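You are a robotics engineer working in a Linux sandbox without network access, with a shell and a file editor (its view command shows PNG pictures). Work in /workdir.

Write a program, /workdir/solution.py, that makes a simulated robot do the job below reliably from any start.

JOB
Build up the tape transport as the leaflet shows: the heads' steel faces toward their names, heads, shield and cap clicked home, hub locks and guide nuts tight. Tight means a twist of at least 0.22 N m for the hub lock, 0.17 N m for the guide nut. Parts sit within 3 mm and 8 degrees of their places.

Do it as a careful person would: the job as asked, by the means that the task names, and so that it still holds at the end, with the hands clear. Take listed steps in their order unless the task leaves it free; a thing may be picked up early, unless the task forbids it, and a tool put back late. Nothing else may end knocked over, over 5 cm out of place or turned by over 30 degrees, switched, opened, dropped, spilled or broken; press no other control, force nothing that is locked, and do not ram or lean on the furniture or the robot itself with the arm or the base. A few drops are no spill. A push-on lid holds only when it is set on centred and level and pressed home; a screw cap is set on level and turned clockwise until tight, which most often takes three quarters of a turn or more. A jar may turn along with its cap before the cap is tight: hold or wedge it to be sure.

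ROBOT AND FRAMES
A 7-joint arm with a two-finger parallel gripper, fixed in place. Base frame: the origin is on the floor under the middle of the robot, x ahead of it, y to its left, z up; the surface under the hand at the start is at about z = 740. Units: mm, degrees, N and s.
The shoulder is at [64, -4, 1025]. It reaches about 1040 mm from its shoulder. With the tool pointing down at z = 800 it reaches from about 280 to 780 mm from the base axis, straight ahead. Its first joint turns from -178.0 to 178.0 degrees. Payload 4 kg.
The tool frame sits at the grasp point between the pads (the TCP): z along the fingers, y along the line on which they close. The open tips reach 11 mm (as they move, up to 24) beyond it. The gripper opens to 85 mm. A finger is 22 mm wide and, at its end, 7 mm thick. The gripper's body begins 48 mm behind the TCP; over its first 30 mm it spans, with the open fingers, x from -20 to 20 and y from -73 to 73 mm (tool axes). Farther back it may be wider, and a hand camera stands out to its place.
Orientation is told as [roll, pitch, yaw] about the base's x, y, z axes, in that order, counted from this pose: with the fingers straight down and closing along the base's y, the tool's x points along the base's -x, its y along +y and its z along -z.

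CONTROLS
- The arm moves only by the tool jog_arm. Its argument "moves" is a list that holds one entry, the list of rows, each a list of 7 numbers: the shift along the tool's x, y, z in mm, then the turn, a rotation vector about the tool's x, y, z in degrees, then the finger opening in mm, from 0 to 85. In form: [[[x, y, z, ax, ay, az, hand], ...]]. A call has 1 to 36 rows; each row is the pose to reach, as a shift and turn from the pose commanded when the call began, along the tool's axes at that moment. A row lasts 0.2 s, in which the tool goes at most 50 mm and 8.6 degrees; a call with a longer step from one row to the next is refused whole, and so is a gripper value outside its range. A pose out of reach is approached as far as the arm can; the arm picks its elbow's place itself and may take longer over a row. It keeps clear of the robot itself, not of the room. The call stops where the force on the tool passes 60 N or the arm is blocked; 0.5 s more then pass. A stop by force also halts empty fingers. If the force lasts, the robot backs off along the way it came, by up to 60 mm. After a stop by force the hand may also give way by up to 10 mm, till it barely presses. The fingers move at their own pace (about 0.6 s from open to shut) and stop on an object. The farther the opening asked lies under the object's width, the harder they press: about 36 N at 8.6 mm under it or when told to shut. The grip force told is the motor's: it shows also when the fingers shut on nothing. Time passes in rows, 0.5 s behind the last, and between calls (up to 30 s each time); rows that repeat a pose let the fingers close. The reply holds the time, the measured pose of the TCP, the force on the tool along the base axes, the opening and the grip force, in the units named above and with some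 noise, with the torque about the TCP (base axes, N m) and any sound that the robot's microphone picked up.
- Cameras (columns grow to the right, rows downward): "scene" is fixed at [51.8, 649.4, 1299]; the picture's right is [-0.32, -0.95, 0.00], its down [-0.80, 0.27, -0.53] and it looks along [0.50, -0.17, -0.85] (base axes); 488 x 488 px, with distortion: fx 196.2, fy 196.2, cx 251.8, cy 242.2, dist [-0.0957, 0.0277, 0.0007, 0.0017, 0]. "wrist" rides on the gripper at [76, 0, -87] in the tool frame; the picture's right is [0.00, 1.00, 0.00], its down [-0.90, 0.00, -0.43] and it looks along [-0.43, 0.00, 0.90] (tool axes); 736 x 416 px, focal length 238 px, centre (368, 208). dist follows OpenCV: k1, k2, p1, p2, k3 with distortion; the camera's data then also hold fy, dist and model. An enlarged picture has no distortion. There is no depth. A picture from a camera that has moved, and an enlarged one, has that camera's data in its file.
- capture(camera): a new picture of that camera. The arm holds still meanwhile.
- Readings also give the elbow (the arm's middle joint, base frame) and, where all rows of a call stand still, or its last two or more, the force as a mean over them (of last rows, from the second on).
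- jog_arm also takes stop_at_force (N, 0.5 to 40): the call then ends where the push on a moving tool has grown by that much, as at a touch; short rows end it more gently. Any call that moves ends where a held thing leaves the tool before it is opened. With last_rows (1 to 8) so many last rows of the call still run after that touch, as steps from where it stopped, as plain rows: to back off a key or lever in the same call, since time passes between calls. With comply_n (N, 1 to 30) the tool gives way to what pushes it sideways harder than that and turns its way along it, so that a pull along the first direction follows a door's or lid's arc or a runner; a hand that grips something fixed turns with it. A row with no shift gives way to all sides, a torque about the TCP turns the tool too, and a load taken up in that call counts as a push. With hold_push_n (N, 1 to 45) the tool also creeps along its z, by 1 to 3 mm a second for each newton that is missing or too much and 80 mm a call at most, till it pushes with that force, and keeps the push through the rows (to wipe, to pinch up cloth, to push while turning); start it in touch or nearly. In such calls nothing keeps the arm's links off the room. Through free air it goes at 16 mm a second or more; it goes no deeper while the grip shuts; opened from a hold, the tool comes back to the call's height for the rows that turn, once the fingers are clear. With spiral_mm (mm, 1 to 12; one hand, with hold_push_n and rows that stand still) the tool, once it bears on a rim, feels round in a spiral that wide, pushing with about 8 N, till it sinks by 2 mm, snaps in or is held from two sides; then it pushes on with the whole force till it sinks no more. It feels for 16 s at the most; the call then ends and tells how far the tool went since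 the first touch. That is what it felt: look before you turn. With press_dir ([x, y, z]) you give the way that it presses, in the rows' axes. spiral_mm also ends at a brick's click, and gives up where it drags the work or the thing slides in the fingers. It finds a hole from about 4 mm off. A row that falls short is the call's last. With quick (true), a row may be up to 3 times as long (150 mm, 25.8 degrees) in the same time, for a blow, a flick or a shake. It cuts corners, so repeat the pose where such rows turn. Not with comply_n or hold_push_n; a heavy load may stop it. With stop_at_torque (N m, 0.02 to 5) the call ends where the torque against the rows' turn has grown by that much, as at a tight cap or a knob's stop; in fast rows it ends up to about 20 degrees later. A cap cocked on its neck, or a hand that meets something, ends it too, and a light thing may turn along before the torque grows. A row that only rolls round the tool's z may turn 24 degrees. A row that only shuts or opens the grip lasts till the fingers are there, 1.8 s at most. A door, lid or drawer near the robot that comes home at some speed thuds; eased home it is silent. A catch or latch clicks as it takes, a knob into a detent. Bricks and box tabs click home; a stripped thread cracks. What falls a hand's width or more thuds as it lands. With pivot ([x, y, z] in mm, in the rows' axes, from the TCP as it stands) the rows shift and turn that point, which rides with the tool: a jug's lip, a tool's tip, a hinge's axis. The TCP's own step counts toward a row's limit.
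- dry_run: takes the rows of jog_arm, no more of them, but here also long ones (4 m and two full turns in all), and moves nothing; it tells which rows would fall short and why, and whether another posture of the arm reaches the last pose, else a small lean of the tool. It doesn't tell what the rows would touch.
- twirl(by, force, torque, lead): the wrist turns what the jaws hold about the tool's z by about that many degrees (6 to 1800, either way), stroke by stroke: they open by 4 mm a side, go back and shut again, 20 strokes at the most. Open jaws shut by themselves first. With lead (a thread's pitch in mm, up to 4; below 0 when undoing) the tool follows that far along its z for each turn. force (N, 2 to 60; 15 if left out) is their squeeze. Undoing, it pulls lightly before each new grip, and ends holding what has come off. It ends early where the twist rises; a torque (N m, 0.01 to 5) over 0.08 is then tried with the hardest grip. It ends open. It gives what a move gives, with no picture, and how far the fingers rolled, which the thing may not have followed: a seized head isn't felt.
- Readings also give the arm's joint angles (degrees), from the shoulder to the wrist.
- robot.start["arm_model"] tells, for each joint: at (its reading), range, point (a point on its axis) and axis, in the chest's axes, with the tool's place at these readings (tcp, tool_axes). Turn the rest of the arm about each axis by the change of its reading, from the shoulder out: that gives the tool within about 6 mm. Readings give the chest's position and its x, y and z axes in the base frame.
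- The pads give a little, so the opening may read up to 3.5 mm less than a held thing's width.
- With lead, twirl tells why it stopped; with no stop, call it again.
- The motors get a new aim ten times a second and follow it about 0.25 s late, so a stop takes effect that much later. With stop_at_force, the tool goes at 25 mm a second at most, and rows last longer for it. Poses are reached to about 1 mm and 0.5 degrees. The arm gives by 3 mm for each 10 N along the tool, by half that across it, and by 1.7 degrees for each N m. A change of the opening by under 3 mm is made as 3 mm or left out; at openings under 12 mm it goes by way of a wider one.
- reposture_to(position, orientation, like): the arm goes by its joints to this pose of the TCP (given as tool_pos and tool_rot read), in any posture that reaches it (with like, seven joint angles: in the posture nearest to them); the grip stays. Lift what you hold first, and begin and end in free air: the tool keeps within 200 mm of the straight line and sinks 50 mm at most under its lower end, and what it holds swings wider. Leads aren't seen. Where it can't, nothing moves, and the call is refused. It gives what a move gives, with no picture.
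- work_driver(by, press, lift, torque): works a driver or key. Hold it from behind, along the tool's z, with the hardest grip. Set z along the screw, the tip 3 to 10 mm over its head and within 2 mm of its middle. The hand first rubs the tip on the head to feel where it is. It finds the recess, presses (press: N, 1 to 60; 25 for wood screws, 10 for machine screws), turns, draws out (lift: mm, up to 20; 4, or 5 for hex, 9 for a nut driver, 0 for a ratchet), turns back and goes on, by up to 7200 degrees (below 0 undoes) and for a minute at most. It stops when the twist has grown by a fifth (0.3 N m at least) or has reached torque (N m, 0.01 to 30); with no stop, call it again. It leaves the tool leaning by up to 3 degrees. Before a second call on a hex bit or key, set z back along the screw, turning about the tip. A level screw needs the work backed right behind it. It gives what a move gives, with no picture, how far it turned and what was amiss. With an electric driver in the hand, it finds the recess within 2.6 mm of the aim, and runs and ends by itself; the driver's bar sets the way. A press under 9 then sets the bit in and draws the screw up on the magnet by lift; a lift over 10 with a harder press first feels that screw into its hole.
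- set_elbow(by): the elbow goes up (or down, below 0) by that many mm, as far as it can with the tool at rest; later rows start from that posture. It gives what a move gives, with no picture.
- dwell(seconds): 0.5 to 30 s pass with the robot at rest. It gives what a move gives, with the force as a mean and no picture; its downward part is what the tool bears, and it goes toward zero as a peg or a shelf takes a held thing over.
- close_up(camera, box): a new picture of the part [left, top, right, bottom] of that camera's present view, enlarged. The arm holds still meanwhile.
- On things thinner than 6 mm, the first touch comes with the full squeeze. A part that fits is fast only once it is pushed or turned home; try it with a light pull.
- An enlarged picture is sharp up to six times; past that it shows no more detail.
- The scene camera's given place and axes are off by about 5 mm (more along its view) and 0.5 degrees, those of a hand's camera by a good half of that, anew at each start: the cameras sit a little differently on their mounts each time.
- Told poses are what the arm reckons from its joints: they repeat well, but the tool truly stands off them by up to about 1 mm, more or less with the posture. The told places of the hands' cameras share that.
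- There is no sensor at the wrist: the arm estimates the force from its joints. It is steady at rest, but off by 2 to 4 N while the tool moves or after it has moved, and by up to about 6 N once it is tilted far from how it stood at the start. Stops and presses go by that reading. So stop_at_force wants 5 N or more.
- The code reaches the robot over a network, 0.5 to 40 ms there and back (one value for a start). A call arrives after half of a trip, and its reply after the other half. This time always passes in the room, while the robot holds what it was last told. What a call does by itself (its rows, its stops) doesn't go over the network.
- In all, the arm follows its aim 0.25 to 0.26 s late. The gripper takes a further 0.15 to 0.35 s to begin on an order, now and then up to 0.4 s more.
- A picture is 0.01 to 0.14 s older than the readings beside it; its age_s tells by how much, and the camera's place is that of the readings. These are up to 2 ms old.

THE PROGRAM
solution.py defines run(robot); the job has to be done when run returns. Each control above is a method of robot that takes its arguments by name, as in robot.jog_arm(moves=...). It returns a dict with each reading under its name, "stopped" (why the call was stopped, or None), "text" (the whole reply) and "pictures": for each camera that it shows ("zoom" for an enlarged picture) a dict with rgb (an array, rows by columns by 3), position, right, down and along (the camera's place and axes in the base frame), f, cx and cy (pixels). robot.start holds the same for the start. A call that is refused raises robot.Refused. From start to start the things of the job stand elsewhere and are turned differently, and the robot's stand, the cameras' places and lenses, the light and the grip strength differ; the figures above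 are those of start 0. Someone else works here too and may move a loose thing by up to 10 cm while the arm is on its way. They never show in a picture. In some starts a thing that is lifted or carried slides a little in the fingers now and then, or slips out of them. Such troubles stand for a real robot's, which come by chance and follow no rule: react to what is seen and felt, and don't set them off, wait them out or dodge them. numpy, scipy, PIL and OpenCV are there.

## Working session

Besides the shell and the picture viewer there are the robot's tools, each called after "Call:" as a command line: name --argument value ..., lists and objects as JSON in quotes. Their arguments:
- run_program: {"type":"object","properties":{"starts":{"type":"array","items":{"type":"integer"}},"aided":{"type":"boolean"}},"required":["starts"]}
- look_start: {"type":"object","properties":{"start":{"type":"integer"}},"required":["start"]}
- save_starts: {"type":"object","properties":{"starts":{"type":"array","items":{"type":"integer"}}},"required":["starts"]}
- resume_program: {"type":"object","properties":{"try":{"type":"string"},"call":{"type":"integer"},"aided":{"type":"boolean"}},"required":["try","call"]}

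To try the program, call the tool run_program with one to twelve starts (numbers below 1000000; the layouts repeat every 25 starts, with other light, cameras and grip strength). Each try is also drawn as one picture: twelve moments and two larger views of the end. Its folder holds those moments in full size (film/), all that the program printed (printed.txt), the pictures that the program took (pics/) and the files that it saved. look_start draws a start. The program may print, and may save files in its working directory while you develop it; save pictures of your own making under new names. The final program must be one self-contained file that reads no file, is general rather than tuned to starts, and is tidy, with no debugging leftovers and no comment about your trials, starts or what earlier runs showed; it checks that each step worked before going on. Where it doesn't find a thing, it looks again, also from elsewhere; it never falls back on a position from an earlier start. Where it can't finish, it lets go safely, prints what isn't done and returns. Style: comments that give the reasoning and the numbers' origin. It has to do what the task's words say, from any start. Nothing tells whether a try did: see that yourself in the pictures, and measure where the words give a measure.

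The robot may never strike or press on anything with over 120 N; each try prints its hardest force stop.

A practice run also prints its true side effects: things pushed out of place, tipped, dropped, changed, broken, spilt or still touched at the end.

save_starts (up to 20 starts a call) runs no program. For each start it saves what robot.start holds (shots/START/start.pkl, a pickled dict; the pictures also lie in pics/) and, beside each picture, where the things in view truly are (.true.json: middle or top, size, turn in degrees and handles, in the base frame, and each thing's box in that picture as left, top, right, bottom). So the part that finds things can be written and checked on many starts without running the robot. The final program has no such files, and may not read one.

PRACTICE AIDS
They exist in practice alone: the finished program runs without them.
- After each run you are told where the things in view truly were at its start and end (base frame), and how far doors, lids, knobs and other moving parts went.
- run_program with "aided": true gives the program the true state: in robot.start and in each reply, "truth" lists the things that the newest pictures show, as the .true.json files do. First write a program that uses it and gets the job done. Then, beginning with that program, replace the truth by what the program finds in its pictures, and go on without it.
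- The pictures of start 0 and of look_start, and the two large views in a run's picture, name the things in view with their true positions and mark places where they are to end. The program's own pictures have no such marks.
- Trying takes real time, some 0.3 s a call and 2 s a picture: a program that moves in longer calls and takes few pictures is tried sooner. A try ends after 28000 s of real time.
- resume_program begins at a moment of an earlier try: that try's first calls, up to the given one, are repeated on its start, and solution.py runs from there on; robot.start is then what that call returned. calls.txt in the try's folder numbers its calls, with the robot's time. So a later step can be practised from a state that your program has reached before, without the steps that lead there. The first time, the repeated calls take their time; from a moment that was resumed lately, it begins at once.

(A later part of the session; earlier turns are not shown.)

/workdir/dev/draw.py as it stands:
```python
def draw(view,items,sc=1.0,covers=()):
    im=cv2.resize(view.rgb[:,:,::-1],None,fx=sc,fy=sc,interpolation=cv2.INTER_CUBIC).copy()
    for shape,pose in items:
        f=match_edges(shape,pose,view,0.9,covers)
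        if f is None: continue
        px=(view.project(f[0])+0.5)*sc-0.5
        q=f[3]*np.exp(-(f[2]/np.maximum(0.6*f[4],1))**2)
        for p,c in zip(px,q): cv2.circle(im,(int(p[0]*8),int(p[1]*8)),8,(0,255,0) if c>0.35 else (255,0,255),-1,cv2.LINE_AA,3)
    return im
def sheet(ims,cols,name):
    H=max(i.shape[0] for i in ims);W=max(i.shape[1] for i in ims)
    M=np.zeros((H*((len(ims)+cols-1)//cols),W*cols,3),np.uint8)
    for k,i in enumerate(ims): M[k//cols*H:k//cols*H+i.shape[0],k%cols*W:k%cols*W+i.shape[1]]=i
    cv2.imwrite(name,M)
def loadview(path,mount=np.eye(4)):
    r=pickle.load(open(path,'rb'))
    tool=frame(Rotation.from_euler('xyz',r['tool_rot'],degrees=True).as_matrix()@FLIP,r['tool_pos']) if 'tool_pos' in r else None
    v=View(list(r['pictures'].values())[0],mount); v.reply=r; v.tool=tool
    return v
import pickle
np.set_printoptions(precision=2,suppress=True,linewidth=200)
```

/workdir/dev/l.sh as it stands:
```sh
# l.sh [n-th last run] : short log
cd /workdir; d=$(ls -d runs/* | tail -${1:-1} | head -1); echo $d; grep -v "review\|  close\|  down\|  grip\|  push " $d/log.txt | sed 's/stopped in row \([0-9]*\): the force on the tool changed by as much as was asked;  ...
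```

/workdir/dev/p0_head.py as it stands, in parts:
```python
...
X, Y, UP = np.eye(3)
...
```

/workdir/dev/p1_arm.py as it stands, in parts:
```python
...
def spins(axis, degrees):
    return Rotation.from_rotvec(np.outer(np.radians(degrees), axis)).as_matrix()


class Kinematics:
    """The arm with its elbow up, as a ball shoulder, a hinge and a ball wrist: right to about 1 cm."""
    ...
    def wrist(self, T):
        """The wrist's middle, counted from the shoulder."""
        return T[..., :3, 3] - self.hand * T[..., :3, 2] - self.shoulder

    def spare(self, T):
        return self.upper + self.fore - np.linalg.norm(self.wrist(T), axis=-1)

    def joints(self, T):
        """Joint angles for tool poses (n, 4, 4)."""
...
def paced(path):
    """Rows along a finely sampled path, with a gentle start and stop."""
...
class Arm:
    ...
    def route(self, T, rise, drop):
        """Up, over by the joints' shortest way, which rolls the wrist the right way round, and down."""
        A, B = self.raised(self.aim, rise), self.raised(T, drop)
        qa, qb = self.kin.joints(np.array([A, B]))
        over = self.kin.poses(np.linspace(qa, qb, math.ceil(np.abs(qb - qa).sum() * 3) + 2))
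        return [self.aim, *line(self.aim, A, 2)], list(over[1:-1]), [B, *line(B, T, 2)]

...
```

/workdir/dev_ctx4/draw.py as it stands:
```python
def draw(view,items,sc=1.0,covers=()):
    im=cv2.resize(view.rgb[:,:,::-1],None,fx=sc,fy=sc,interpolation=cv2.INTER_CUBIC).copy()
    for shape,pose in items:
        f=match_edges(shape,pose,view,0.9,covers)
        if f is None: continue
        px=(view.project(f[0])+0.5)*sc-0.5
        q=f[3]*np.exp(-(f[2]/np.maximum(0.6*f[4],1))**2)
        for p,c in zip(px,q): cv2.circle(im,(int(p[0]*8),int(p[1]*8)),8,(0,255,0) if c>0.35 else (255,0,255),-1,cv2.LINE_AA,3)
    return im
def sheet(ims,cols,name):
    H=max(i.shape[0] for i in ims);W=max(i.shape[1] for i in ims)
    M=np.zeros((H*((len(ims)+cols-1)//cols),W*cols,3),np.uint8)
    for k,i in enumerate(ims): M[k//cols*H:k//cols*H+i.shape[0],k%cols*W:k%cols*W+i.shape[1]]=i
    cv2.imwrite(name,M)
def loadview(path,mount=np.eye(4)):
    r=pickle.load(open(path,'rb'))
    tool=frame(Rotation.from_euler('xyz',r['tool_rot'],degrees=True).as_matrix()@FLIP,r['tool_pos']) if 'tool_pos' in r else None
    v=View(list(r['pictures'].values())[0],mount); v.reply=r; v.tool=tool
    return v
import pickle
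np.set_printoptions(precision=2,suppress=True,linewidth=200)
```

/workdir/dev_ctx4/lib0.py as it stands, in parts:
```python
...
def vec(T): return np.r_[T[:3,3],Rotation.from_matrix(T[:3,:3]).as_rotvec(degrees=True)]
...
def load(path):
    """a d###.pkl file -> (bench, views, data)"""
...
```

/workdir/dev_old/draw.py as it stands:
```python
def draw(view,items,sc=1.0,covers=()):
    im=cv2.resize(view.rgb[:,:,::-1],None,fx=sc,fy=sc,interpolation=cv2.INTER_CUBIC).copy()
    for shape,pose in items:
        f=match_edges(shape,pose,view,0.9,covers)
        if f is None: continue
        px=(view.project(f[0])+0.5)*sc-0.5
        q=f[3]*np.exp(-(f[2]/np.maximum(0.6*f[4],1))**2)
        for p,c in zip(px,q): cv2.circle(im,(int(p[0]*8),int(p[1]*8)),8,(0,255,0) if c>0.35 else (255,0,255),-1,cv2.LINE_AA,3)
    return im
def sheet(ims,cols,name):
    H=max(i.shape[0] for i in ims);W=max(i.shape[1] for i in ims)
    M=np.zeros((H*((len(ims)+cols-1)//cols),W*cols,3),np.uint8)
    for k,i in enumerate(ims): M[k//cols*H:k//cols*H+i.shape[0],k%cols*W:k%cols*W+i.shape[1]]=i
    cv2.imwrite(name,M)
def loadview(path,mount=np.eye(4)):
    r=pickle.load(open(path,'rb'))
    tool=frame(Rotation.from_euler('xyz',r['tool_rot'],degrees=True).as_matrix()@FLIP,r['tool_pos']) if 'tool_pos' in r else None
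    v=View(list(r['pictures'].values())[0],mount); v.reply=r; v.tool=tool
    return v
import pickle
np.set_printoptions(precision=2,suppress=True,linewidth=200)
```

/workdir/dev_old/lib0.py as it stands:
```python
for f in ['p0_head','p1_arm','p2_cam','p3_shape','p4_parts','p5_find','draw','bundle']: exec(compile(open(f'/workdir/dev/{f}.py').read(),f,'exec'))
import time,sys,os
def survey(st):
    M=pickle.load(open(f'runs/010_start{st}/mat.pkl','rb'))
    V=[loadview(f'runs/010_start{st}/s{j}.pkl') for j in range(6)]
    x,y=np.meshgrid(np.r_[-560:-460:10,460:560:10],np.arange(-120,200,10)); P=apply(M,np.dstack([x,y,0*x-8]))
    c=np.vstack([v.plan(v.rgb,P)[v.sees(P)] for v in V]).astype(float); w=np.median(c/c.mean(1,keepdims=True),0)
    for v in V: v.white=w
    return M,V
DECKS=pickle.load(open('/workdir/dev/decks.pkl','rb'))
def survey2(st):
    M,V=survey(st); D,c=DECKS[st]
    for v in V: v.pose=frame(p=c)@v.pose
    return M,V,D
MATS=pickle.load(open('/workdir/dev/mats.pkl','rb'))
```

```bash
cd /workdir; sh dev/l.sh 1 130
```

```text
runs/032_start0
deck [389.28 374.13 788.3 -0.03 0.04 -45.01] mount [ 0.79 -1.41 4.39 -0.09 0.46 -0.35] 0.66 t=52 c30 F=[ 0.5 -0.1 0.5] w=85.2 
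 DONE t=52 c30 F=[ 0.5 -0.1 0.5] w=85.2 0.0 07:52:13 {}
reel table inspect 2 0.78 rival 0.00 (was 0.74) [276.69 621.79 748.25] moved [0.52 0.56 0.04] up [ 0. -0. 1.] d002_inspect t=76 c3
 plan c=0.5 lean 0/0 t=32 open=47 to deck hold [ 0. 0. 31.3 0. 180. 0. ]
 last 0.77 [-0.14 -0.17 0.01] d003_last
 hold 0.74 [ 0.55 0.12 -0. ] [ 0.06 -0. -0. ] d004_hold t=91 c44 F=[ 0.1 0. -1. ] w=31.9 
 locate 0.67 [ 0.01 0.32 0.11 -0. 0.01 -0.02] d005_locate
 put left -0.2 [ 0.57 0.59 -0.15] t=105 c51 F=[-0.1 -0.5 1.2] w=31.9 
 verify 0.74 [ 0.29 0.19 -0.74 -0.27 0.29 0. ] [0.74 0.69 0.51 0.4 0.27 0.25 0.16 0.15 0.11 0.12 0.1 0.1 0.1 0.08 0.07 0.05 0.06 0
 DONE t=113 c57 F=[ 1.6 1.7 -1.8] w=85.2 0.1 07:52:41 {}
reel table inspect 2 0.76 rival 0.00 (was 0.67) [636.86 260.44 748.25] moved [ 0.47 -0.48 0.04] up [-0. 0. 1.] d007_inspect t=124 
 plan c=0.5 lean 0/0 t=32 open=47 to deck hold [ 0. 0. 31.3 0. 180. 0. ]
 last 0.74 [0.18 0.12 0.01] d008_last
 hold 0.70 [ 0.66 0.2 -0. ] [-0.01 -0.2 -0. ] d009_hold t=139 c69 F=[ 0.4 1.4 -0.8] w=30.7 
 locate 0.57 [-0.01 0.05 0.02 0. 0. 0.1 ] d010_locate
 put left -0.1 [ 0.22 -0.16 -0.06] t=153 c76 F=[-0.8 0. 1.8] w=30.7 
 verify 0.77 [ 0.71 0.17 -0.1 -0.09 -0.14 -0. ] [0.77 0.77 0.72 0.4 0.35 0.26 0.22 0.19 0.16 0.14 0.13 0.11 0.11 0.1 0.09 0.08 0.0
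 DONE t=162 c82 F=[ 0.4 -0.3 -0.4] w=85.2 0.1 07:53:09 {}
hub adaptor inspect 2 0.68 rival 0.14 (was 0.46) [187.07 724.15 748.22] moved [ 0.67 -0.16 0.01] up [0. 0. 1.] d012_inspect t=173 
 plan c=0.6 lean 8/7 t=50 open=65 to deck hold [ -2.61 0. 32.12 0. 172.5 0. ]
 last 0.54 [-0.51 -0.1 -0. ] d013_last
 hold 0.52 [1.19 0.15 0. ] [0.01 0.76 0. ] d014_hold t=188 c94 F=[ 0.7 -0.5 -1.5] w=49.2 
 locate 0.63 [ 0.25 0.4 0.06 -0.01 -0. -0.1 ] d015_locate
 put left 0.0 [-0.08 0.36 0.01] t=200 c99 F=[-0.5 0.1 2.1] w=49.2 
 verify 0.76 [ 0.09 -0.15 -0.42 -0.05 0.41 -0. ] [0.76 0.75 0.39 0.35 0.31 0.25 0.2 0.19 0.19 0.14 0.13 0.11 0.09 0.09 0.08 0.07] 
 DONE t=207 c105 F=[ 1. 1.7 -2.6] w=85.2 0.1 07:53:38 {}
hub adaptor inspect 2 0.55 rival 0.16 (was 0.60) [719.89 177.04 748.23] moved [-0.1 -1.79 0.02] up [ 0. -0. 1.] d017_inspect t=217
 plan c=0.4 lean 0/0 t=50 open=65 to deck hold [ 0. 0. 32.29 0. 180. 0. ]
 last 0.48 [-0.29 0.54 0.01] d018_last
 hold 0.61 [ 0.31 0.04 -0.01] [-0.02 0.83 0. ] d019_hold t=231 c117 F=[ 0.1 -0.3 -0.6] w=49.9 
 locate 0.55 [-0.28 -0.35 0.01 0. 0. 0.03] d020_locate
 put left -0.3 [ 0.48 0.01 -0.35] t=245 c124 F=[-1. 0.6 1.9] w=49.9 
 verify 0.73 [ 0.56 -0.06 0.02 0.36 0.56 0. ] [0.73 0.73 0.41 0.31 0.26 0.22 0.18 0.18 0.17 0.13 0.12 0.12 0.09 0.09 0.08 0.06] d0
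 DONE t=253 c130 F=[ 1.2 2. -4. ] w=85.2 0.0 07:54:08 {}
hub lock inspect 2 0.79 rival 0.00 (was 0.73) [141.59 636.82 748.18] moved [ 0.82 0.63 -0.03] up [0. 0. 1.] d022_inspect t=264 c13
 plan c=0.5 lean 0/0 t=32 open=47 to deck hold [ 0. 0. 26.8 0. 180. 0. ]
 last 0.82 [ 0.06 -0.1 0. ] d023_last
 hold 0.74 [0.32 0.04 0. ] [ 0.01 -0.07 -0. ] d024_hold t=279 c142 F=[ 0.6 0.4 -0.9] w=31.9 
 locate 0.63 [ 0.1 0.04 0.02 -0.01 0.01 0.01] d025_locate
 put left 3.5 [-0.1 0.17 3.53] t=285 c146 F=[0.2 0.2 1.1] w=31.9 stopped in row 15: the force on the tool changed by as much as wa
 put left 3.5 [-0.1 0.07 3.53] t=286 c147 F=[-1.3 -2.5 9. ] w=31.9 
 verify 0.80 [0.62 0.01 2.72 0.42 0.47 0. ] [0.8 0.8 0.8 0.72 0.32 0.37] d026_verify
 locate 0.64 [ 0.06 0.07 -0.04 0. 0.01 -0.03] d027_locate
 screw [ 0.47 0.31 26.66] t=366 c158 F=[ 0.2 -0.2 -1.4] w=47.5 fingers rolled: 910.0 | strokes: 6
 screw [ 0.04 0.17 26.66] t=411 c159 F=[ 0. 0.8 -0.4] w=47.5 the twist at the wrist rose to the torque asked for fingers rolled: 1
 verify 0.71 [ 0.82 -0.33 -1.02 0.19 -1.32 -0. ] [0.71 0.71 0.54 0.35 0.35 0.33] d028_verify
 DONE t=417 c164 F=[ 1.4 1.1 -1.4] w=85.2 0.1 07:56:35 {}
hub lock inspect 2 0.76 rival 0.00 (was 0.70) [712.77 76.54 748.22] moved [-0.61 -0.64 0.01] up [-0. 0. 1.] d029_inspect t=427 c16
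 plan c=0.5 lean 0/0 t=32 open=47 to deck hold [ 0. 0. 26.8 0. 180. 0. ]
 last 0.78 [0.2 0.18 0. ] d030_last
 hold 0.72 [0.29 0.16 0.01] [ 0.02 -0.16 0. ] d031_hold t=443 c176 F=[-0.3 0.4 -0.4] w=31.9 
 locate 0.58 [-0.02 -0.19 -0.01 0. -0. 0.04] d032_locate
 put left 3.9 [-0.01 -0.05 3.9 ] t=451 c182 F=[-0.4 0.7 1.4] w=31.9 stopped in row 14: the force on the tool changed by as much as
 put left 3.9 [-0.01 -0.05 3.9 ] t=452 c183 F=[-2.6 -1.2 9.5] w=31.9 
 verify 0.78 [ 0.35 -0.48 2.84 0.34 0.59 0. ] [0.78 0.77 0.77 0.72 0.3 0.34] d033_verify
 locate 0.57 [-0.05 -0.03 -0.04 0. -0.02 0.05] d034_locate
 screw [ 0.05 0.05 25.79] t=532 c194 F=[-0.6 0.2 -1. ] w=48.0 fingers rolled: 920.0 | strokes: 6
 screw [-0.02 -0.59 25.79] t=567 c195 F=[ 0.5 -0.1 -0.4] w=47.5 the twist at the wrist rose to the torque asked for fingers rolled
 verify 0.82 [-0.07 -0.49 0.03 0.03 0.48 0. ] [0.82 0.78 0.77 0.59 0.21 0.25] d035_verify
 DONE t=576 c200 F=[ 0.4 0.2 -0.1] w=85.2 0.0 07:59:00 {}
erase head inspect 2 0.70 rival 0.49 (was 0.56) [ 49.8 682.59 748.66] moved [ 0.85 0.25 -0.14] up [0.82 0. 0.57] d036_inspect t=58
 plan c=3.6 lean 25/30 t=24 open=39 to deck hold [ 5.5 -1. 32.7 173.87 -0. -46.59]
 last 0.60 [ 0.19 -0.27 -0.01] d037_last
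 hold 0.76 [1. 0.21 0.01] [-0.01 -0.41 -0. ] d038_hold t=609 c214 F=[0.9 1.9 1.1] w=23.5 
 locate 0.65 [ 0.47 0.53 -0.04 0.02 0. -0.01] d039_locate
 put left 5.3 [-0.2 0.16 5.26] t=616 c220 F=[0.5 2.3 2. ] w=23.5 stop9 
 put left 4.2 [-0.2 0.06 4.16] t=618 c221 F=[0. 1.9 3.1] w=23.5 stop6 
 put left -0.6 [ 0.2 -0.04 -0.64] t=624 c224 F=[-1.4 2.4 5.2] w=23.5 
 verify 0.57 [-0.04 -0.05 0.2 0.19 -0.04 0.07] [0.56 0.56 0.57 0.36] d040_verify
 DONE t=635 c230 F=[ 1.3 1.4 -1.6] w=85.2 0.0 07:59:40 {}
record head inspect 2 0.66 rival 0.45 (was 0.51) [317.66 183.14 748.56] moved [-3.39 -3.32 -7.38] up [ 0.88 -0. 0.48] d041_inspect
 plan c=5.2 lean 24/38 t=24 open=39 to deck hold [ -6.7 1. 33.15 0. 142.5 0. ]
 last 0.79 [-0.5 -0.39 -0. ] d042_last
 hold 0.35 [ 0.23 -0.07 0. ] [-0.01 -0.5 0.02] d043_hold t=669 c246 F=[2.2 2.2 0.9] w=23.5 
 locate 0.62 [-0.53 -0.18 -0.04 -0. -0.01 -0.06] d044_locate
 put left 4.4 [-0.02 0.27 4.41] t=677 c252 F=[0.4 2.1 3. ] w=23.5 stop9 
 put left 2.8 [0.18 0.27 2.81] t=678 c253 F=[ 0.1 0.7 10.2] w=23.5 
 put left -1.1 [-0.12 -0.13 -1.09] t=682 c255 F=[1.3 3.8 3.5] w=23.5 
 verify 0.79 [-0.17 -0.23 -0.07 -0.51 1.27 -0.76] [0.79 0.79 0.57 0.3 ] d045_verify
 DONE t=693 c263 F=[ 0.1 0.2 -1.1] w=84.7 0.1 08:00:18 {}
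play head inspect 2 0.66 rival 0.55 (was 0.50) [114.43 575.33 757.9 ] moved [ 2.93 5.17 -4.61] up [ 1. -0. 0.] d046_inspect t=700 
play head inspect 4 0.63 rival 0.44 (was 0.50) [114.19 575.41 757.92] moved [ 2.72 5.28 -4.57] up [ 1. -0. 0.] d047_inspect t=712 
 plan c=10.4 lean 0/0 t=24 open=39 to mat hold [ 11. -1. 16.92 127.28 -0. -127.28]
 last 0.69 [-0.57 -0.36 -0. ] d048_last
 hold 0.71 [-0.04 0.38 -0. ] [0.01 1.88 0.01] d049_hold t=736 c279 F=[-1.1 0.1 -0.5] w=23.5 
 put left 0.3 [-0.05 -0.23 0.3 ] t=742 c284 F=[0. 1.2 2.2] w=23.3 
play head inspect 2 0.58 rival 0.43 (was 0.63) [272.78 599.13 757.92] moved [ 1.39 -0.37 0.01] up [ 1. 0. -0.] d050_inspect t=750 
 plan c=6.3 lean 68/23 t=24 open=39 to deck hold [ 0.71 -1. 29.59 176.54 -0. -35.12]
 last 0.75 [-1.07 -0.14 -0. ] d051_last
 untangle [92.4, 79.9, -17.1, 49.8, -103.7, -96.8, 45.0] [ 98.6 78.6 0. 50.14 61.42 89.26 -131.99] -96.8, 45.0]
elbow: [48.1, 414.0, 1100.1]
joints allow a turn about the tool's z of: [220.0, -130.0]
chest position: [-0.1, 0.0, 1025.0]
chest axes: [[1.0, 0.0, 0.0], [0.0, 1.0, 0.0], [0.0, 0.0, 1.0]]
SETBACK it found no way there; nothing moved t=770 c298 F=[ 0.3 -0.1 -4.4] w=23.5 [ 244.2 602.6 1019.4] 
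 untangle [91.9, 58.5, -18.9, 48.2, -103.0, -106.8, 65.6] [ 98.61 56.95 0. 48.86 63.06 99.61 -111.74] 106.8, 65.6]
elbow: [53.8, 357.8, 1247.1]
joints allow a turn about the tool's z of: [240.0, -110.0]
chest position: [-0.1, 0.0, 1025.0]
chest axes: [[1.0, 0.0, 0.0], [0.0, 1.0, 0.0], [0.0, 0.0, 1.0]]
SETBACK it found no way there; nothing moved t=772 c301 F=[ 0.2 -0.9 -5.1] w=23.5 [ 244. 602.4 1050.7] 
 untangle [92.3, 57.0, -18.7, 45.3, -102.3, -108.2, 69.8] [ 98.58 55.53 0. 45.95 63.8 101.51 -107.83] 108.2, 69.8]
elbow: [52.0, 352.2, 1255.9]
joints allow a turn about the tool's z of: [250.0, -100.0]
chest position: [-0.1, 0.0, 1025.0]
chest axes: [[1.0, 0.0, 0.0], [0.0, 1.0, 0.0], [0.0, 0.0, 1.0]]
SETBACK it found no way there; nothing moved t=774 c304 F=[ 0. -1.1 -5.9] w=23.5 [ 244.2 602.2 1081.8] 
 untangle [92.9, 56.1, -18.3, 41.4, -101.4, -109.7, 74.5] [ 98.64 54.7 0. 41.96 64.65 103.64 -103.39] 109.7, 74.5]
elbow: [48.1, 347.9, 1260.9]
joints allow a turn about the tool's z of: [250.0, -100.0]
chest position: [-0.1, 0.0, 1025.0]
chest axes: [[1.0, 0.0, 0.0], [0.0, 1.0, 0.0], [0.0, 0.0, 1.0]]
SETBACK it found no way there; nothing moved t=776 c307 F=[-0.4 -0.7 -4.5] w=23.5 [ 243.5 602.8 1112.6] 
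 untangle [93.6, 55.5, -17.7, 36.6, -100.2, -111.1, 79.8] [ 98.61 54.29 0. 37.12 65.91 105.81 -98.45] -111.1, 79.8]
elbow: [44.0, 345.1, 1264.9]
joints allow a turn about the tool's z of: [260.0, -90.0]
chest position: [-0.1, 0.0, 1025.0]
chest axes: [[1.0, 0.0, 0.0], [0.0, 1.0, 0.0], [0.0, 0.0, 1.0]]
SETBACK it found no way there; nothing moved t=778 c310 F=[-0.7 -0.9 -4.9] w=23.5 [ 243.6 603. 1143.8] 
 untangle [94.5, 55.3, -16.9, 31.1, -98.7, -112.4, 85.5] [ 98.63 54.27 0. 31.71 67.53 107.98 -93.24] -112.4, 85.5]
elbow: [39.0, 344.2, 1266.0]
joints allow a turn about the tool's z of: [260.0, -90.0]
chest position: [-0.1, 0.0, 1025.0]
chest axes: [[1.0, 0.0, 0.0], [0.0, 1.0, 0.0], [0.0, 0.0, 1.0]]
SETBACK it found no way there; nothing moved t=780 c313 F=[-0.8 -0.2 -5.1] w=23.5 [ 243.6 602.2 1174.7] 
 untangle [95.6, 56.0, -15.6, 23.6, -96.8, -113.6, 92.6] [ 98.6 55.25 0. 24.02 69.71 110.42 -86.54] -113.6, 92.6]
elbow: [31.8, 347.1, 1261.1]
joints allow a turn about the tool's z of: [270.0, -80.0]
chest position: [-0.1, 0.0, 1025.0]
chest axes: [[1.0, 0.0, 0.0], [0.0, 1.0, 0.0], [0.0, 0.0, 1.0]]
SETBACK it found no way there; nothing moved t=782 c316 F=[-1. 0.8 -4.8] w=23.5 [ 243.9 601.3 1205.8] 
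 untangle [95.7, 53.9, -15.3, 22.1, -95.9, -114.5, 96.2] [ 98.52 53.08 0. 22.74 70.84 111.5 -83.12] -114.5, 96.2]
elbow: [32.0, 338.0, 1274.0]
joints allow a turn about the tool's z of: [270.0, -80.0]
chest position: [-0.1, 0.0, 1025.0]
chest axes: [[1.0, 0.0, 0.0], [0.0, 1.0, 0.0], [0.0, 0.0, 1.0]]
SETBACK it found no way there; nothing moved t=784 c319 F=[-0.5 -1.4 -5.9] w=23.5 [ 247. 586.3 1236.8] 
 untangle [95.8, 51.3, -15.1, 21.8, -94.9, -115.4, 99.4] [ 98.61 50.54 0. 22.24 72.12 112.54 -79.99] -115.4, 99.4]
elbow: [33.1, 326.0, 1289.2]
joints allow a turn about the tool's z of: [270.0, -70.0]
chest position: [-0.1, 0.0, 1025.0]
chest axes: [[1.0, 0.0, 0.0], [0.0, 1.0, 0.0], [0.0, 0.0, 1.0]]
SETBACK it found no way there; nothing moved t=787 c322 F=[ 0.1 0.7 -4.4] w=23.5 [ 249.3 569.7 1267.4] 
 untangle [95.8, 48.4, -14.9, 21.6, -94.1, -116.1, 102.6] [ 98.62 47.58 0. 22.29 73.28 113.32 -76.99] 116.1, 102.6]
elbow: [34.1, 312.9, 1304.9]
joints allow a turn about the tool's z of: [270.0, -70.0]
chest position: [-0.1, 0.0, 1025.0]
chest axes: [[1.0, 0.0, 0.0], [0.0, 1.0, 0.0], [0.0, 0.0, 1.0]]
SETBACK it found no way there; nothing moved t=789 c325 F=[-0.3 0.3 -5. ] w=23.5 [ 252.6 551.3 1298.8] 
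 untangle [95.8, 45.9, -14.5, 20.8, -93.0, -116.9, 106.2] [ 98.58 45.18 0. 21.25 74.76 114.34 -73.32] 116.9, 106.2]
elbow: [35.0, 300.1, 1319.1]
joints allow a turn about the tool's z of: [280.0, -70.0]
chest position: [-0.1, 0.0, 1025.0]
chest axes: [[1.0, 0.0, 0.0], [0.0, 1.0, 0.0], [0.0, 0.0, 1.0]]
SETBACK it found no way there; nothing moved t=791 c328 F=[-0.1 0.7 -5.1] w=23.5 [ 255.6 530.8 1329.3] 
 untangle [95.8, 42.8, -14.2, 20.7, -91.9, -117.5, 109.6] [ 98.65 42.15 0. 21.12 76.16 115.1 -69.97] 117.5, 109.6]
elbow: [37.0, 283.8, 1334.0]
joints allow a turn about the tool's z of: [280.0, -60.0]
chest position: [-0.1, 0.0, 1025.0]
chest axes: [[1.0, 0.0, 0.0], [0.0, 1.0, 0.0], [0.0, 0.0, 1.0]]
SETBACK it found no way there; nothing moved t=793 c331 F=[-0.8 -0.3 -5.3] w=23.5 [ 258.7 507. 1360.4] 
 untangle [96.8, 40.1, -9.0, 19.1, -94.4, -117.4, 114.3] [ 98.55 39.57 0. 19.76 77.94 115.88 -65.75] 117.4, 114.3]
elbow: [33.9, 269.0, 1346.9]
joints allow a turn about the tool's z of: [290.0, -60.0]
chest position: [-0.1, 0.0, 1025.0]
chest axes: [[1.0, 0.0, 0.0], [0.0, 1.0, 0.0], [0.0, 0.0, 1.0]]
SETBACK it found no way there; nothing moved t=795 c334 F=[-0.3 0.4 -4.2] w=23.5 [ 262.4 481.5 1391.4] 
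 untangle [96.8, 37.2, -8.6, 18.2, -93.0, -117.9, 118.5] [ 98.5 36.84 0. 18.57 79.87 116.69 -61.42] 117.9, 118.5]
elbow: [35.0, 253.0, 1359.9]
joints allow a turn about the tool's z of: [290.0, -50.0]
chest position: [-0.1, 0.0, 1025.0]
chest axes: [[1.0, 0.0, 0.0], [0.0, 1.0, 0.0], [0.0, 0.0, 1.0]]
SETBACK it found no way there; nothing moved t=798 c337 F=[-0.7 0.4 -4.7] w=23.5 [ 267.2 452.4 1422.6] 
 untangle [98.0, 34.2, -2.6, 16.8, -95.8, -117.7, 123.4] [ 98.54 34.06 0. 17.02 82.02 117.32 -56.62] 117.7, 123.4]
elbow: [33.1, 235.1, 1372.9]
joints allow a turn about the tool's z of: [300.0, -50.0]
chest position: [-0.1, 0.0, 1025.0]
chest axes: [[1.0, 0.0, 0.0], [0.0, 1.0, 0.0], [0.0, 0.0, 1.0]]
SETBACK it found no way there; nothing moved t=800 c340 F=[ 0. 0.4 -4.9] w=23.5 [ 271.6 421. 1453.5] 
 untangle [97.7, 31.6, -3.1, 20.2, -95.9, -117.7, 122.6] [ 98.48 31.54 0. 20.13 81.75 117.27 -57.27] bot's body; short by 12.0 mm 
joints allow a turn about the tool's z of: [10.0, 0.0]
chest position: [-0.1, 0.0, 1025.0]
chest axes: [[1.0, 0.0, 0.0], [0.0, 1.0, 0.0], [0.0, 0.0, 1.0]]
SETBACK it found no way there; nothing moved t=802 c343 F=[ 0.1 0.2 -5.6] w=23.5 [ 273.1 416.3 1459.4] out of reach, approached as
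 untangle [97.7, 31.6, -3.1, 20.2, -95.9, -117.7, 122.6] [ 98.5 31.41 0. 20.43 81.62 117.18 -57.45] obot's body; short by 8.0 mm a
joints allow a turn about the tool's z of: [10.0, 0.0]
chest position: [-0.1, 0.0, 1025.0]
chest axes: [[1.0, 0.0, 0.0], [0.0, 1.0, 0.0], [0.0, 0.0, 1.0]]
SETBACK it found no way there; nothing moved t=803 c346 F=[ 0. 0.2 -5.6] w=23.5 [ 273.1 416.2 1459.5] out of reach, approached as 
 untangle [97.7, 31.6, -3.1, 20.2, -95.9, -117.7, 122.6] [ 98.5 31.41 0. 20.43 81.62 117.18 -57.45] obot's body; short by 8.0 mm a
joints allow a turn about the tool's z of: [10.0, 0.0]
chest position: [-0.1, 0.0, 1025.0]
chest axes: [[1.0, 0.0, 0.0], [0.0, 1.0, 0.0], [0.0, 0.0, 1.0]]
SETBACK it found no way there; nothing moved t=805 c349 F=[ 0.1 0.3 -5.7] w=23.5 [ 273.1 416.2 1459.5] out of reach, approached as
 untangle [97.7, 31.6, -3.1, 20.2, -95.9, -117.7, 122.6] [ 98.48 31.55 0. 20.15 81.73 117.27 -57.31] obot's body; short by 8.0 mm 
joints allow a turn about the tool's z of: [10.0, 0.0]
chest position: [-0.1, 0.0, 1025.0]
chest axes: [[1.0, 0.0, 0.0], [0.0, 1.0, 0.0], [0.0, 0.0, 1.0]]
SETBACK it found no way there; nothing moved t=806 c352 F=[ 0. 0.3 -5.7] w=23.5 [ 273.1 416.2 1459.5] out of reach, approached as 
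 untangle [97.7, 31.6, -3.1, 20.2, -95.9, -117.7, 122.6] [ 98.5 31.41 0. 20.43 81.62 117.18 -57.45] obot's body; short by 8.0 mm a
joints allow a turn about the tool's z of: [10.0, 0.0]
chest position: [-0.1, 0.0, 1025.0]
chest axes: [[1.0, 0.0, 0.0], [0.0, 1.0, 0.0], [0.0, 0.0, 1.0]]
SETBACK it found no way there; nothing moved t=808 c355 F=[ 0. 0.3 -5.6] w=23.5 [ 273.1 416.2 1459.5] out of reach, approached as 
```

```bash
cd /workdir; cat > /tmp/a.py <<'EOF'
exec(open('/workdir/dev/lib0.py').read())
b,V,D=load('runs/032_start0/d050_inspect.pkl')
print(np.array(b.robot.start['arm_model']['range']).tolist())
k=b.arm.kin
for d in D['views']: print(k.joints(d['hand'][None]),vec(d['hand']))
A=D['views'][-1]['hand']
b2,V2,D2=load('runs/032_start0/d051_last.pkl'); B=D2['views'][-1]['hand']; print(k.joints(B[None]),vec(B))
b.arm.aim=A
up,over,down=b.arm.route(B,0,30); rows=np.array(paced(up+over+down)); print(k.joints(rows)[::2])
EOF
python3 /tmp/a.py; sed -n 284,297p runs/032_start0/calls.txt; grep -n "down\|grip" runs/032_start0/log.txt | tail -3 | cut -c1-200; python3 -c "
import pickle;print(pickle.load(open('/workdir/runs/032_start0/start.pkl','rb'))['text'][-700:])"
```

```text
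[[-175.0, 175.0], [-126.0, 126.0], [-175.0, 175.0], [2.0, 145.0], [-175.0, 175.0], [-117.0, 117.0], [-175.0, 175.0]]
[[ 71.79  43.03   0.    85.01   2.41  37.07 -52.14]] [ 259.33  581.21  839.83 -164.3   -31.02  -12.46]
[[ 75.57  41.06   0.   123.55 -13.28 -29.76  50.11]] [ 237.44  548.39  819.75  -89.77 -131.66  -64.68]
[[  98.53   76.63    0.     52.06   61.8    88.91 -131.75]] [245.32 602.19 807.96 144.97 -11.34  97.06]
[[  75.98   41.64    0.    122.29  -11.93  -27.62   46.87]
 [  78.11   44.64    0.    115.8    -4.99  -16.57   30.2 ]
 [  80.87   48.55    0.    107.36    4.05   -2.17    8.49]
 [  83.73   52.58    0.     98.64   13.39   12.7   -13.95]
 [  86.42   56.38    0.     90.42   22.18   26.69  -35.06]
 [  88.79   59.72    0.     83.19   29.92   39.02  -53.66]
 [  90.88   62.67    0.     76.8    36.76   49.91  -70.09]
 [  92.77   65.35    0.     71.02   42.95   59.77  -84.97]
 [  94.48   67.76    0.     65.79   48.55   68.67  -98.4 ]
 [  96.09   70.03    0.     60.9    53.79   77.02 -111.  ]
 [  97.59   72.14    0.     56.32   58.68   84.82 -122.76]
 [  98.53   75.13    0.     52.76   61.79   89.28 -131.06]]
284 741.8 s jog_arm
285 742.9 s jog_arm
286 744.0 s jog_arm
287 746.4 s jog_arm
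288 746.4 s close_up
289 750.2 s jog_arm
290 750.2 s close_up
291 762.1 s jog_arm
292 762.1 s close_up
293 763.5 s jog_arm
294 765.8 s jog_arm
295 767.0 s jog_arm
296 768.5 s jog_arm
297 770.3 s jog_arm
117:  grip 24 t=729 call=276 F=[-0.8  0.4  0.2] w=23.5  29.2
124:  down [-0.27 -0.03 -0.22 -0.1   0.06 -0.21] t=766 call=294 F=[ 0.1 -0.2 -4.2] w=38.9 
125:  grip 24 t=767 call=295 F=[-0.1 -0.3 -3.9] w=23.5  28.8
time: 0.0
tool_pos: [419.3, 317.6, 1024.2]
tool_rot: [0.1, 0.0, -0.2]
force: [0.0, 0.0, 0.0]
torque: [0.0, 0.0, 0.0]
grip_width: 85.2
gripper_force: 0.1
joint angles: [41.9, 24.3, 1.0, 79.3, -0.5, 76.3, 138.9]
elbow: [193.1, 112.0, 1408.0]
chest position: [-0.1, 0.0, 1025.0]
chest axes: [[1.0, 0.0002, 0.0], [-0.0002, 1.0, 0.0], [0.0, 0.0, 1.0]]
```

```bash
cd /workdir; cat dev/t.py; cat dev/tstock.py | head -30
```

```text
exec(open('dev/lib0.py').read())
Bench=Planner; K={k.name:k for k in STOCK}
for st in map(int,sys.argv[1:]):
    b,V,C=bench(st); b.things+=[Thing(K[n],T) for n,T in pickle.load(open(f'dev/things{st}.pkl','rb'))]
    for x in b.things[3:]:
        P=apply(x.pose,x.shape.points); x.pose=shift(z=-(P[:,2]-b.ground(P)[:,2]).min())@x.pose
    txt=''; t=time.time()
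    def DEBUG(tag,th,best,found): global last; last=best
    for seat in STEPS:
        th=min((x for x in b.things if x.kind is seat.kind and not x.seat),key=lambda x:np.linalg.norm(x.middle-b.seat_pose(seat)[:3,3]))
        name=' '+''.join(w[:3] for w in seat.kind.name.split())
        for n in range(4):
            try: f,(T,s2)=b.plan(th,seat)
            except Setback: txt+=name+'!!FAIL'; break
            a,p=lean_of(f[0]@f[1]),lean_of(T@f[1])
            if s2 is not seat or last>2.5 or n: txt+=name+f'[{"S" if s2 is seat else "R" if s2 else "M" if T[2,2]>.9 else "L"} {a:.0f}/{p:.0f} c{last:.1f}{"t" if f[3]-f[2]<10 else ""}]'; name=''
            th.pose=T
            if s2 is seat: break
        th.pose=b.seat_pose(seat); th.seat=seat
    print(st,round(time.time()-t),'s',txt)
exec(open('dev/lib0.py').read())
ims=[]
for st in map(int,sys.argv[1:]):
    b,V,C=bench(st); tr=truth(st); t=time.time(); cands=[]
    def DEBUG(tag,kind,f): cands.append(Thing(kind,f[1],f[0]))
    b.take_stock(V); txt=''
    for x in b.things[3:]:
        e=[np.linalg.norm(x.middle-y['centre']) for y in tr if y['name']==x.kind.name]
        txt+=f' {x.kind.name.split()[-1 if "head" not in x.kind.name else 0][:4]} {x.score:.2f}'+(f'({min(e):.0f})' if e else '')
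    rej=[f'{c.kind.name} {c.score:.2f}' for c in cands if c.score>0.35 and not any(np.linalg.norm(c.middle-x.middle)<15 and c.kind is x.kind for x in b.things)]
    print(st,round(time.time()-t),'s',txt,'\n   lacking',[k.name for k in STOCK if b.lacking(k)],'rejected',rej)
    row=[crop(V,x) for x in b.things if x.kind in (ERASE,RECORD,PLAY,CAP,SHIELD,SLEEVE)]; ims+=row+[row[0]*0]*(7-len(row))
    pickle.dump([(x.kind.name,x.pose) for x in b.things[3:]],open(f'dev/things{st}.pkl','wb'))
sheet(ims,14,'view/a%s.png'%sys.argv[1])
```

```bash
cd /workdir; sed -i 's/^for st in map/exec(os.environ.get("PATCH",""))\nfor st in map/' dev/t.py
cat > /tmp/patch.py <<'EOF'
def joints(self, T):
    x, y, z = self.wrist(T).T
    a, b, d = self.upper, self.fore, np.sqrt(x * x + y * y + z * z)
    q1 = np.degrees(np.arctan2(y, x))
    q2 = np.degrees(np.arctan2(np.hypot(x, y), z) - np.arccos(np.clip((a * a + d * d - b * b) / (2 * a * d), -1, 1)))
    q4 = np.degrees(np.arccos(np.clip((d * d - a * a - b * b) / (2 * a * b), -1, 1)))
    W = (spins(UP, q1) @ spins(Y, q2 + q4)).transpose(0, 2, 1) @ T[:, :3, :3] * (-1, -1, 1)
    q5 = -np.arctan2(W[:, 1, 2], W[:, 0, 2]); q6 = np.arccos(np.clip(W[:, 2, 2], -1, 1)); q7 = -np.arctan2(W[:, 2, 1], -W[:, 2, 0])
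    return np.c_[q1, q2, 0 * q1, q4, np.degrees(np.c_[q5, q6, q7])]
def strain(self, T):
    q = np.abs(self.joints(T))
    reach = np.hypot(*self.wrist(T)[:, :2].T)
    shares = np.c_[(60 - self.spare(T)) / 48, (260 - reach) / 80, (q[:, 3] - 125) / 15, (q[:, 4] - 80) / 50,
                   (q[:, 5] - 95) / 17, (38 - q[:, 5]) / 20, (q[:, 6] - 100) / 62].clip(0)
    return np.where(shares.max(1) > 1, np.inf, (shares ** 2).sum(1) + (q[:, 6] / 300) ** 2)
Kinematics.joints=joints; Kinematics.strain=strain
EOF
export OMP_NUM_THREADS=1; (python3 dev/t.py 0 2 5 7 9 12 13 16 19 > /tmp/o1.txt 2>&1 &) ; PATCH="$(cat /tmp/patch.py)" python3 dev/t.py 0 2 5 7 9 12 13 16 19 > /tmp/o2.txt 2>&1; sleep 8; cat /tmp/o1.txt; echo; cat /tmp/o2.txt
```

```text
0 13 s  erahea[S 27/30 c3.9] rechea[S 19/38 c4.4] plahea[S 35/53 c9.0] guinut[S 9/37 c4.4] cap[L 12/8 c11.5][S 68/23 c7.2]
2 11 s  erahea[L 2/0 c12.0][S 68/24 c6.2] rechea[L 2/0 c10.3][S 68/24 c6.2] plahea[S 67/24 c8.1] guifla[S 20/21 c3.6] guinut[S 11/37 c4.4] cap[L 7/8 c11.0][S 68/22 c7.2]
5 14 s  erahea[L 6/8 c15.2][S 38/53 c8.0] rechea[L 1/0 c11.1][S 45/44 c6.8] plahea[R 58/30 c9.0][S 3/1 c0.4] guisle[S 25/22 c3.2]
7 11 s  hubada[S 20/30 c2.6] erahea[L 3/0 c11.5][S 60/30 c6.2] rechea[S 11/38 c4.2] plahea[L 1/8 c15.8][R 60/27 c9.1][S 3/0 c0.4] guifla[S 15/15 c2.9]
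9 14 s  erahea[L 3/0 c14.6][R 60/29 c9.9][S 2/0 c0.7] rechea[L 3/0 c11.4][S 68/22 c6.0] plahea[S 45/45 c7.8] guisle[S 51/45 c8.5]
12 10 s  erahea[L 15/0 c10.9][S 45/44 c6.6] rechea[L 6/7 c10.8][S 45/44 c7.2] plahea[R 32/58 c13.0][S 2/1 c0.3]
13 5 s  erahea[S 46/45 c7.6] rechea[S 23/30 c3.5] plahea[L 7/0 c11.4][S 68/23 c6.1] guisle[S 27/45 c6.2] guifla[S 28/30 c4.2]
16 12 s  erahea[R 30/57 c12.7][S 3/0 c0.5] rechea[L 11/0 c11.5][S 60/30 c6.2] plahea[S 39/52 c8.4] guisle[L 17/8 c11.0][S 68/22 c6.1]
19 13 s  hubada[S 24/30 c3.3] erahea[L 7/8 c13.2][S 45/45 c7.9] rechea[L 6/8 c11.2][S 68/22 c6.1] plahea[L 2/0 c9.6][S 68/22 c6.1]

0 13 s  erahea[S 19/38 c4.1] rechea[S 19/38 c4.4] plahea[S 35/53 c9.3] guinut[S 9/37 c4.4] cap[L 12/8 c12.2][S 68/23 c7.8]
2 11 s  erahea[L 2/0 c12.4][S 68/24 c6.9] rechea[L 2/0 c10.8][S 68/24 c6.9] plahea[S 67/24 c8.1] guifla[S 20/21 c3.6] guinut[S 11/37 c4.4] cap[L 7/8 c11.7][S 68/22 c7.8]
5 17 s  erahea[L 10/8 c16.1][S 37/53 c8.1] rechea[L 7/8 c14.0][R 68/23 c9.6][S 3/1 c0.4] plahea[R 43/45 c11.3][S 3/1 c0.7] guisle[S 25/22 c3.2]
7 11 s  hubada[S 20/30 c2.7] erahea[L 3/0 c11.8][S 68/23 c6.9] rechea[R 18/27 c6.6][S 3/0 c0.4] plahea[L 1/8 c16.4][R 60/27 c9.6][S 3/0 c0.4] guifla[S 15/15 c2.9]
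9 13 s  erahea[L 3/0 c14.6][R 60/29 c9.9][S 2/0 c0.8] rechea[L 3/0 c11.7][S 68/22 c7.0] plahea[S 45/45 c7.8] guisle[S 51/45 c8.5]
12 15 s  erahea[L 15/0 c14.6][R 52/38 c10.0][S 2/1 c0.9] rechea[L 6/8 c13.9][R 52/38 c10.0][S 2/1 c0.4] plahea[R 32/58 c13.0][S 2/1 c0.3]
13 6 s  erahea[S 46/45 c7.6] rechea[S 23/30 c3.5] plahea[L 7/0 c12.2][S 60/30 c6.8] guisle[S 27/45 c6.6] guifla[S 28/30 c4.2]
16 12 s  erahea[R 30/57 c12.5][S 3/0 c0.5] rechea[L 11/0 c12.4][S 60/30 c6.8] plahea[S 39/52 c8.4] guisle[L 17/8 c11.7][S 68/22 c6.8]
19 16 s  hubada[S 24/30 c3.3] erahea[L 2/0 c15.4][R 45/43 c10.0][S 2/0 c0.4] rechea[L 6/8 c12.3][S 60/30 c6.7] plahea[L 2/0 c10.5][S 68/22 c6.9]
```

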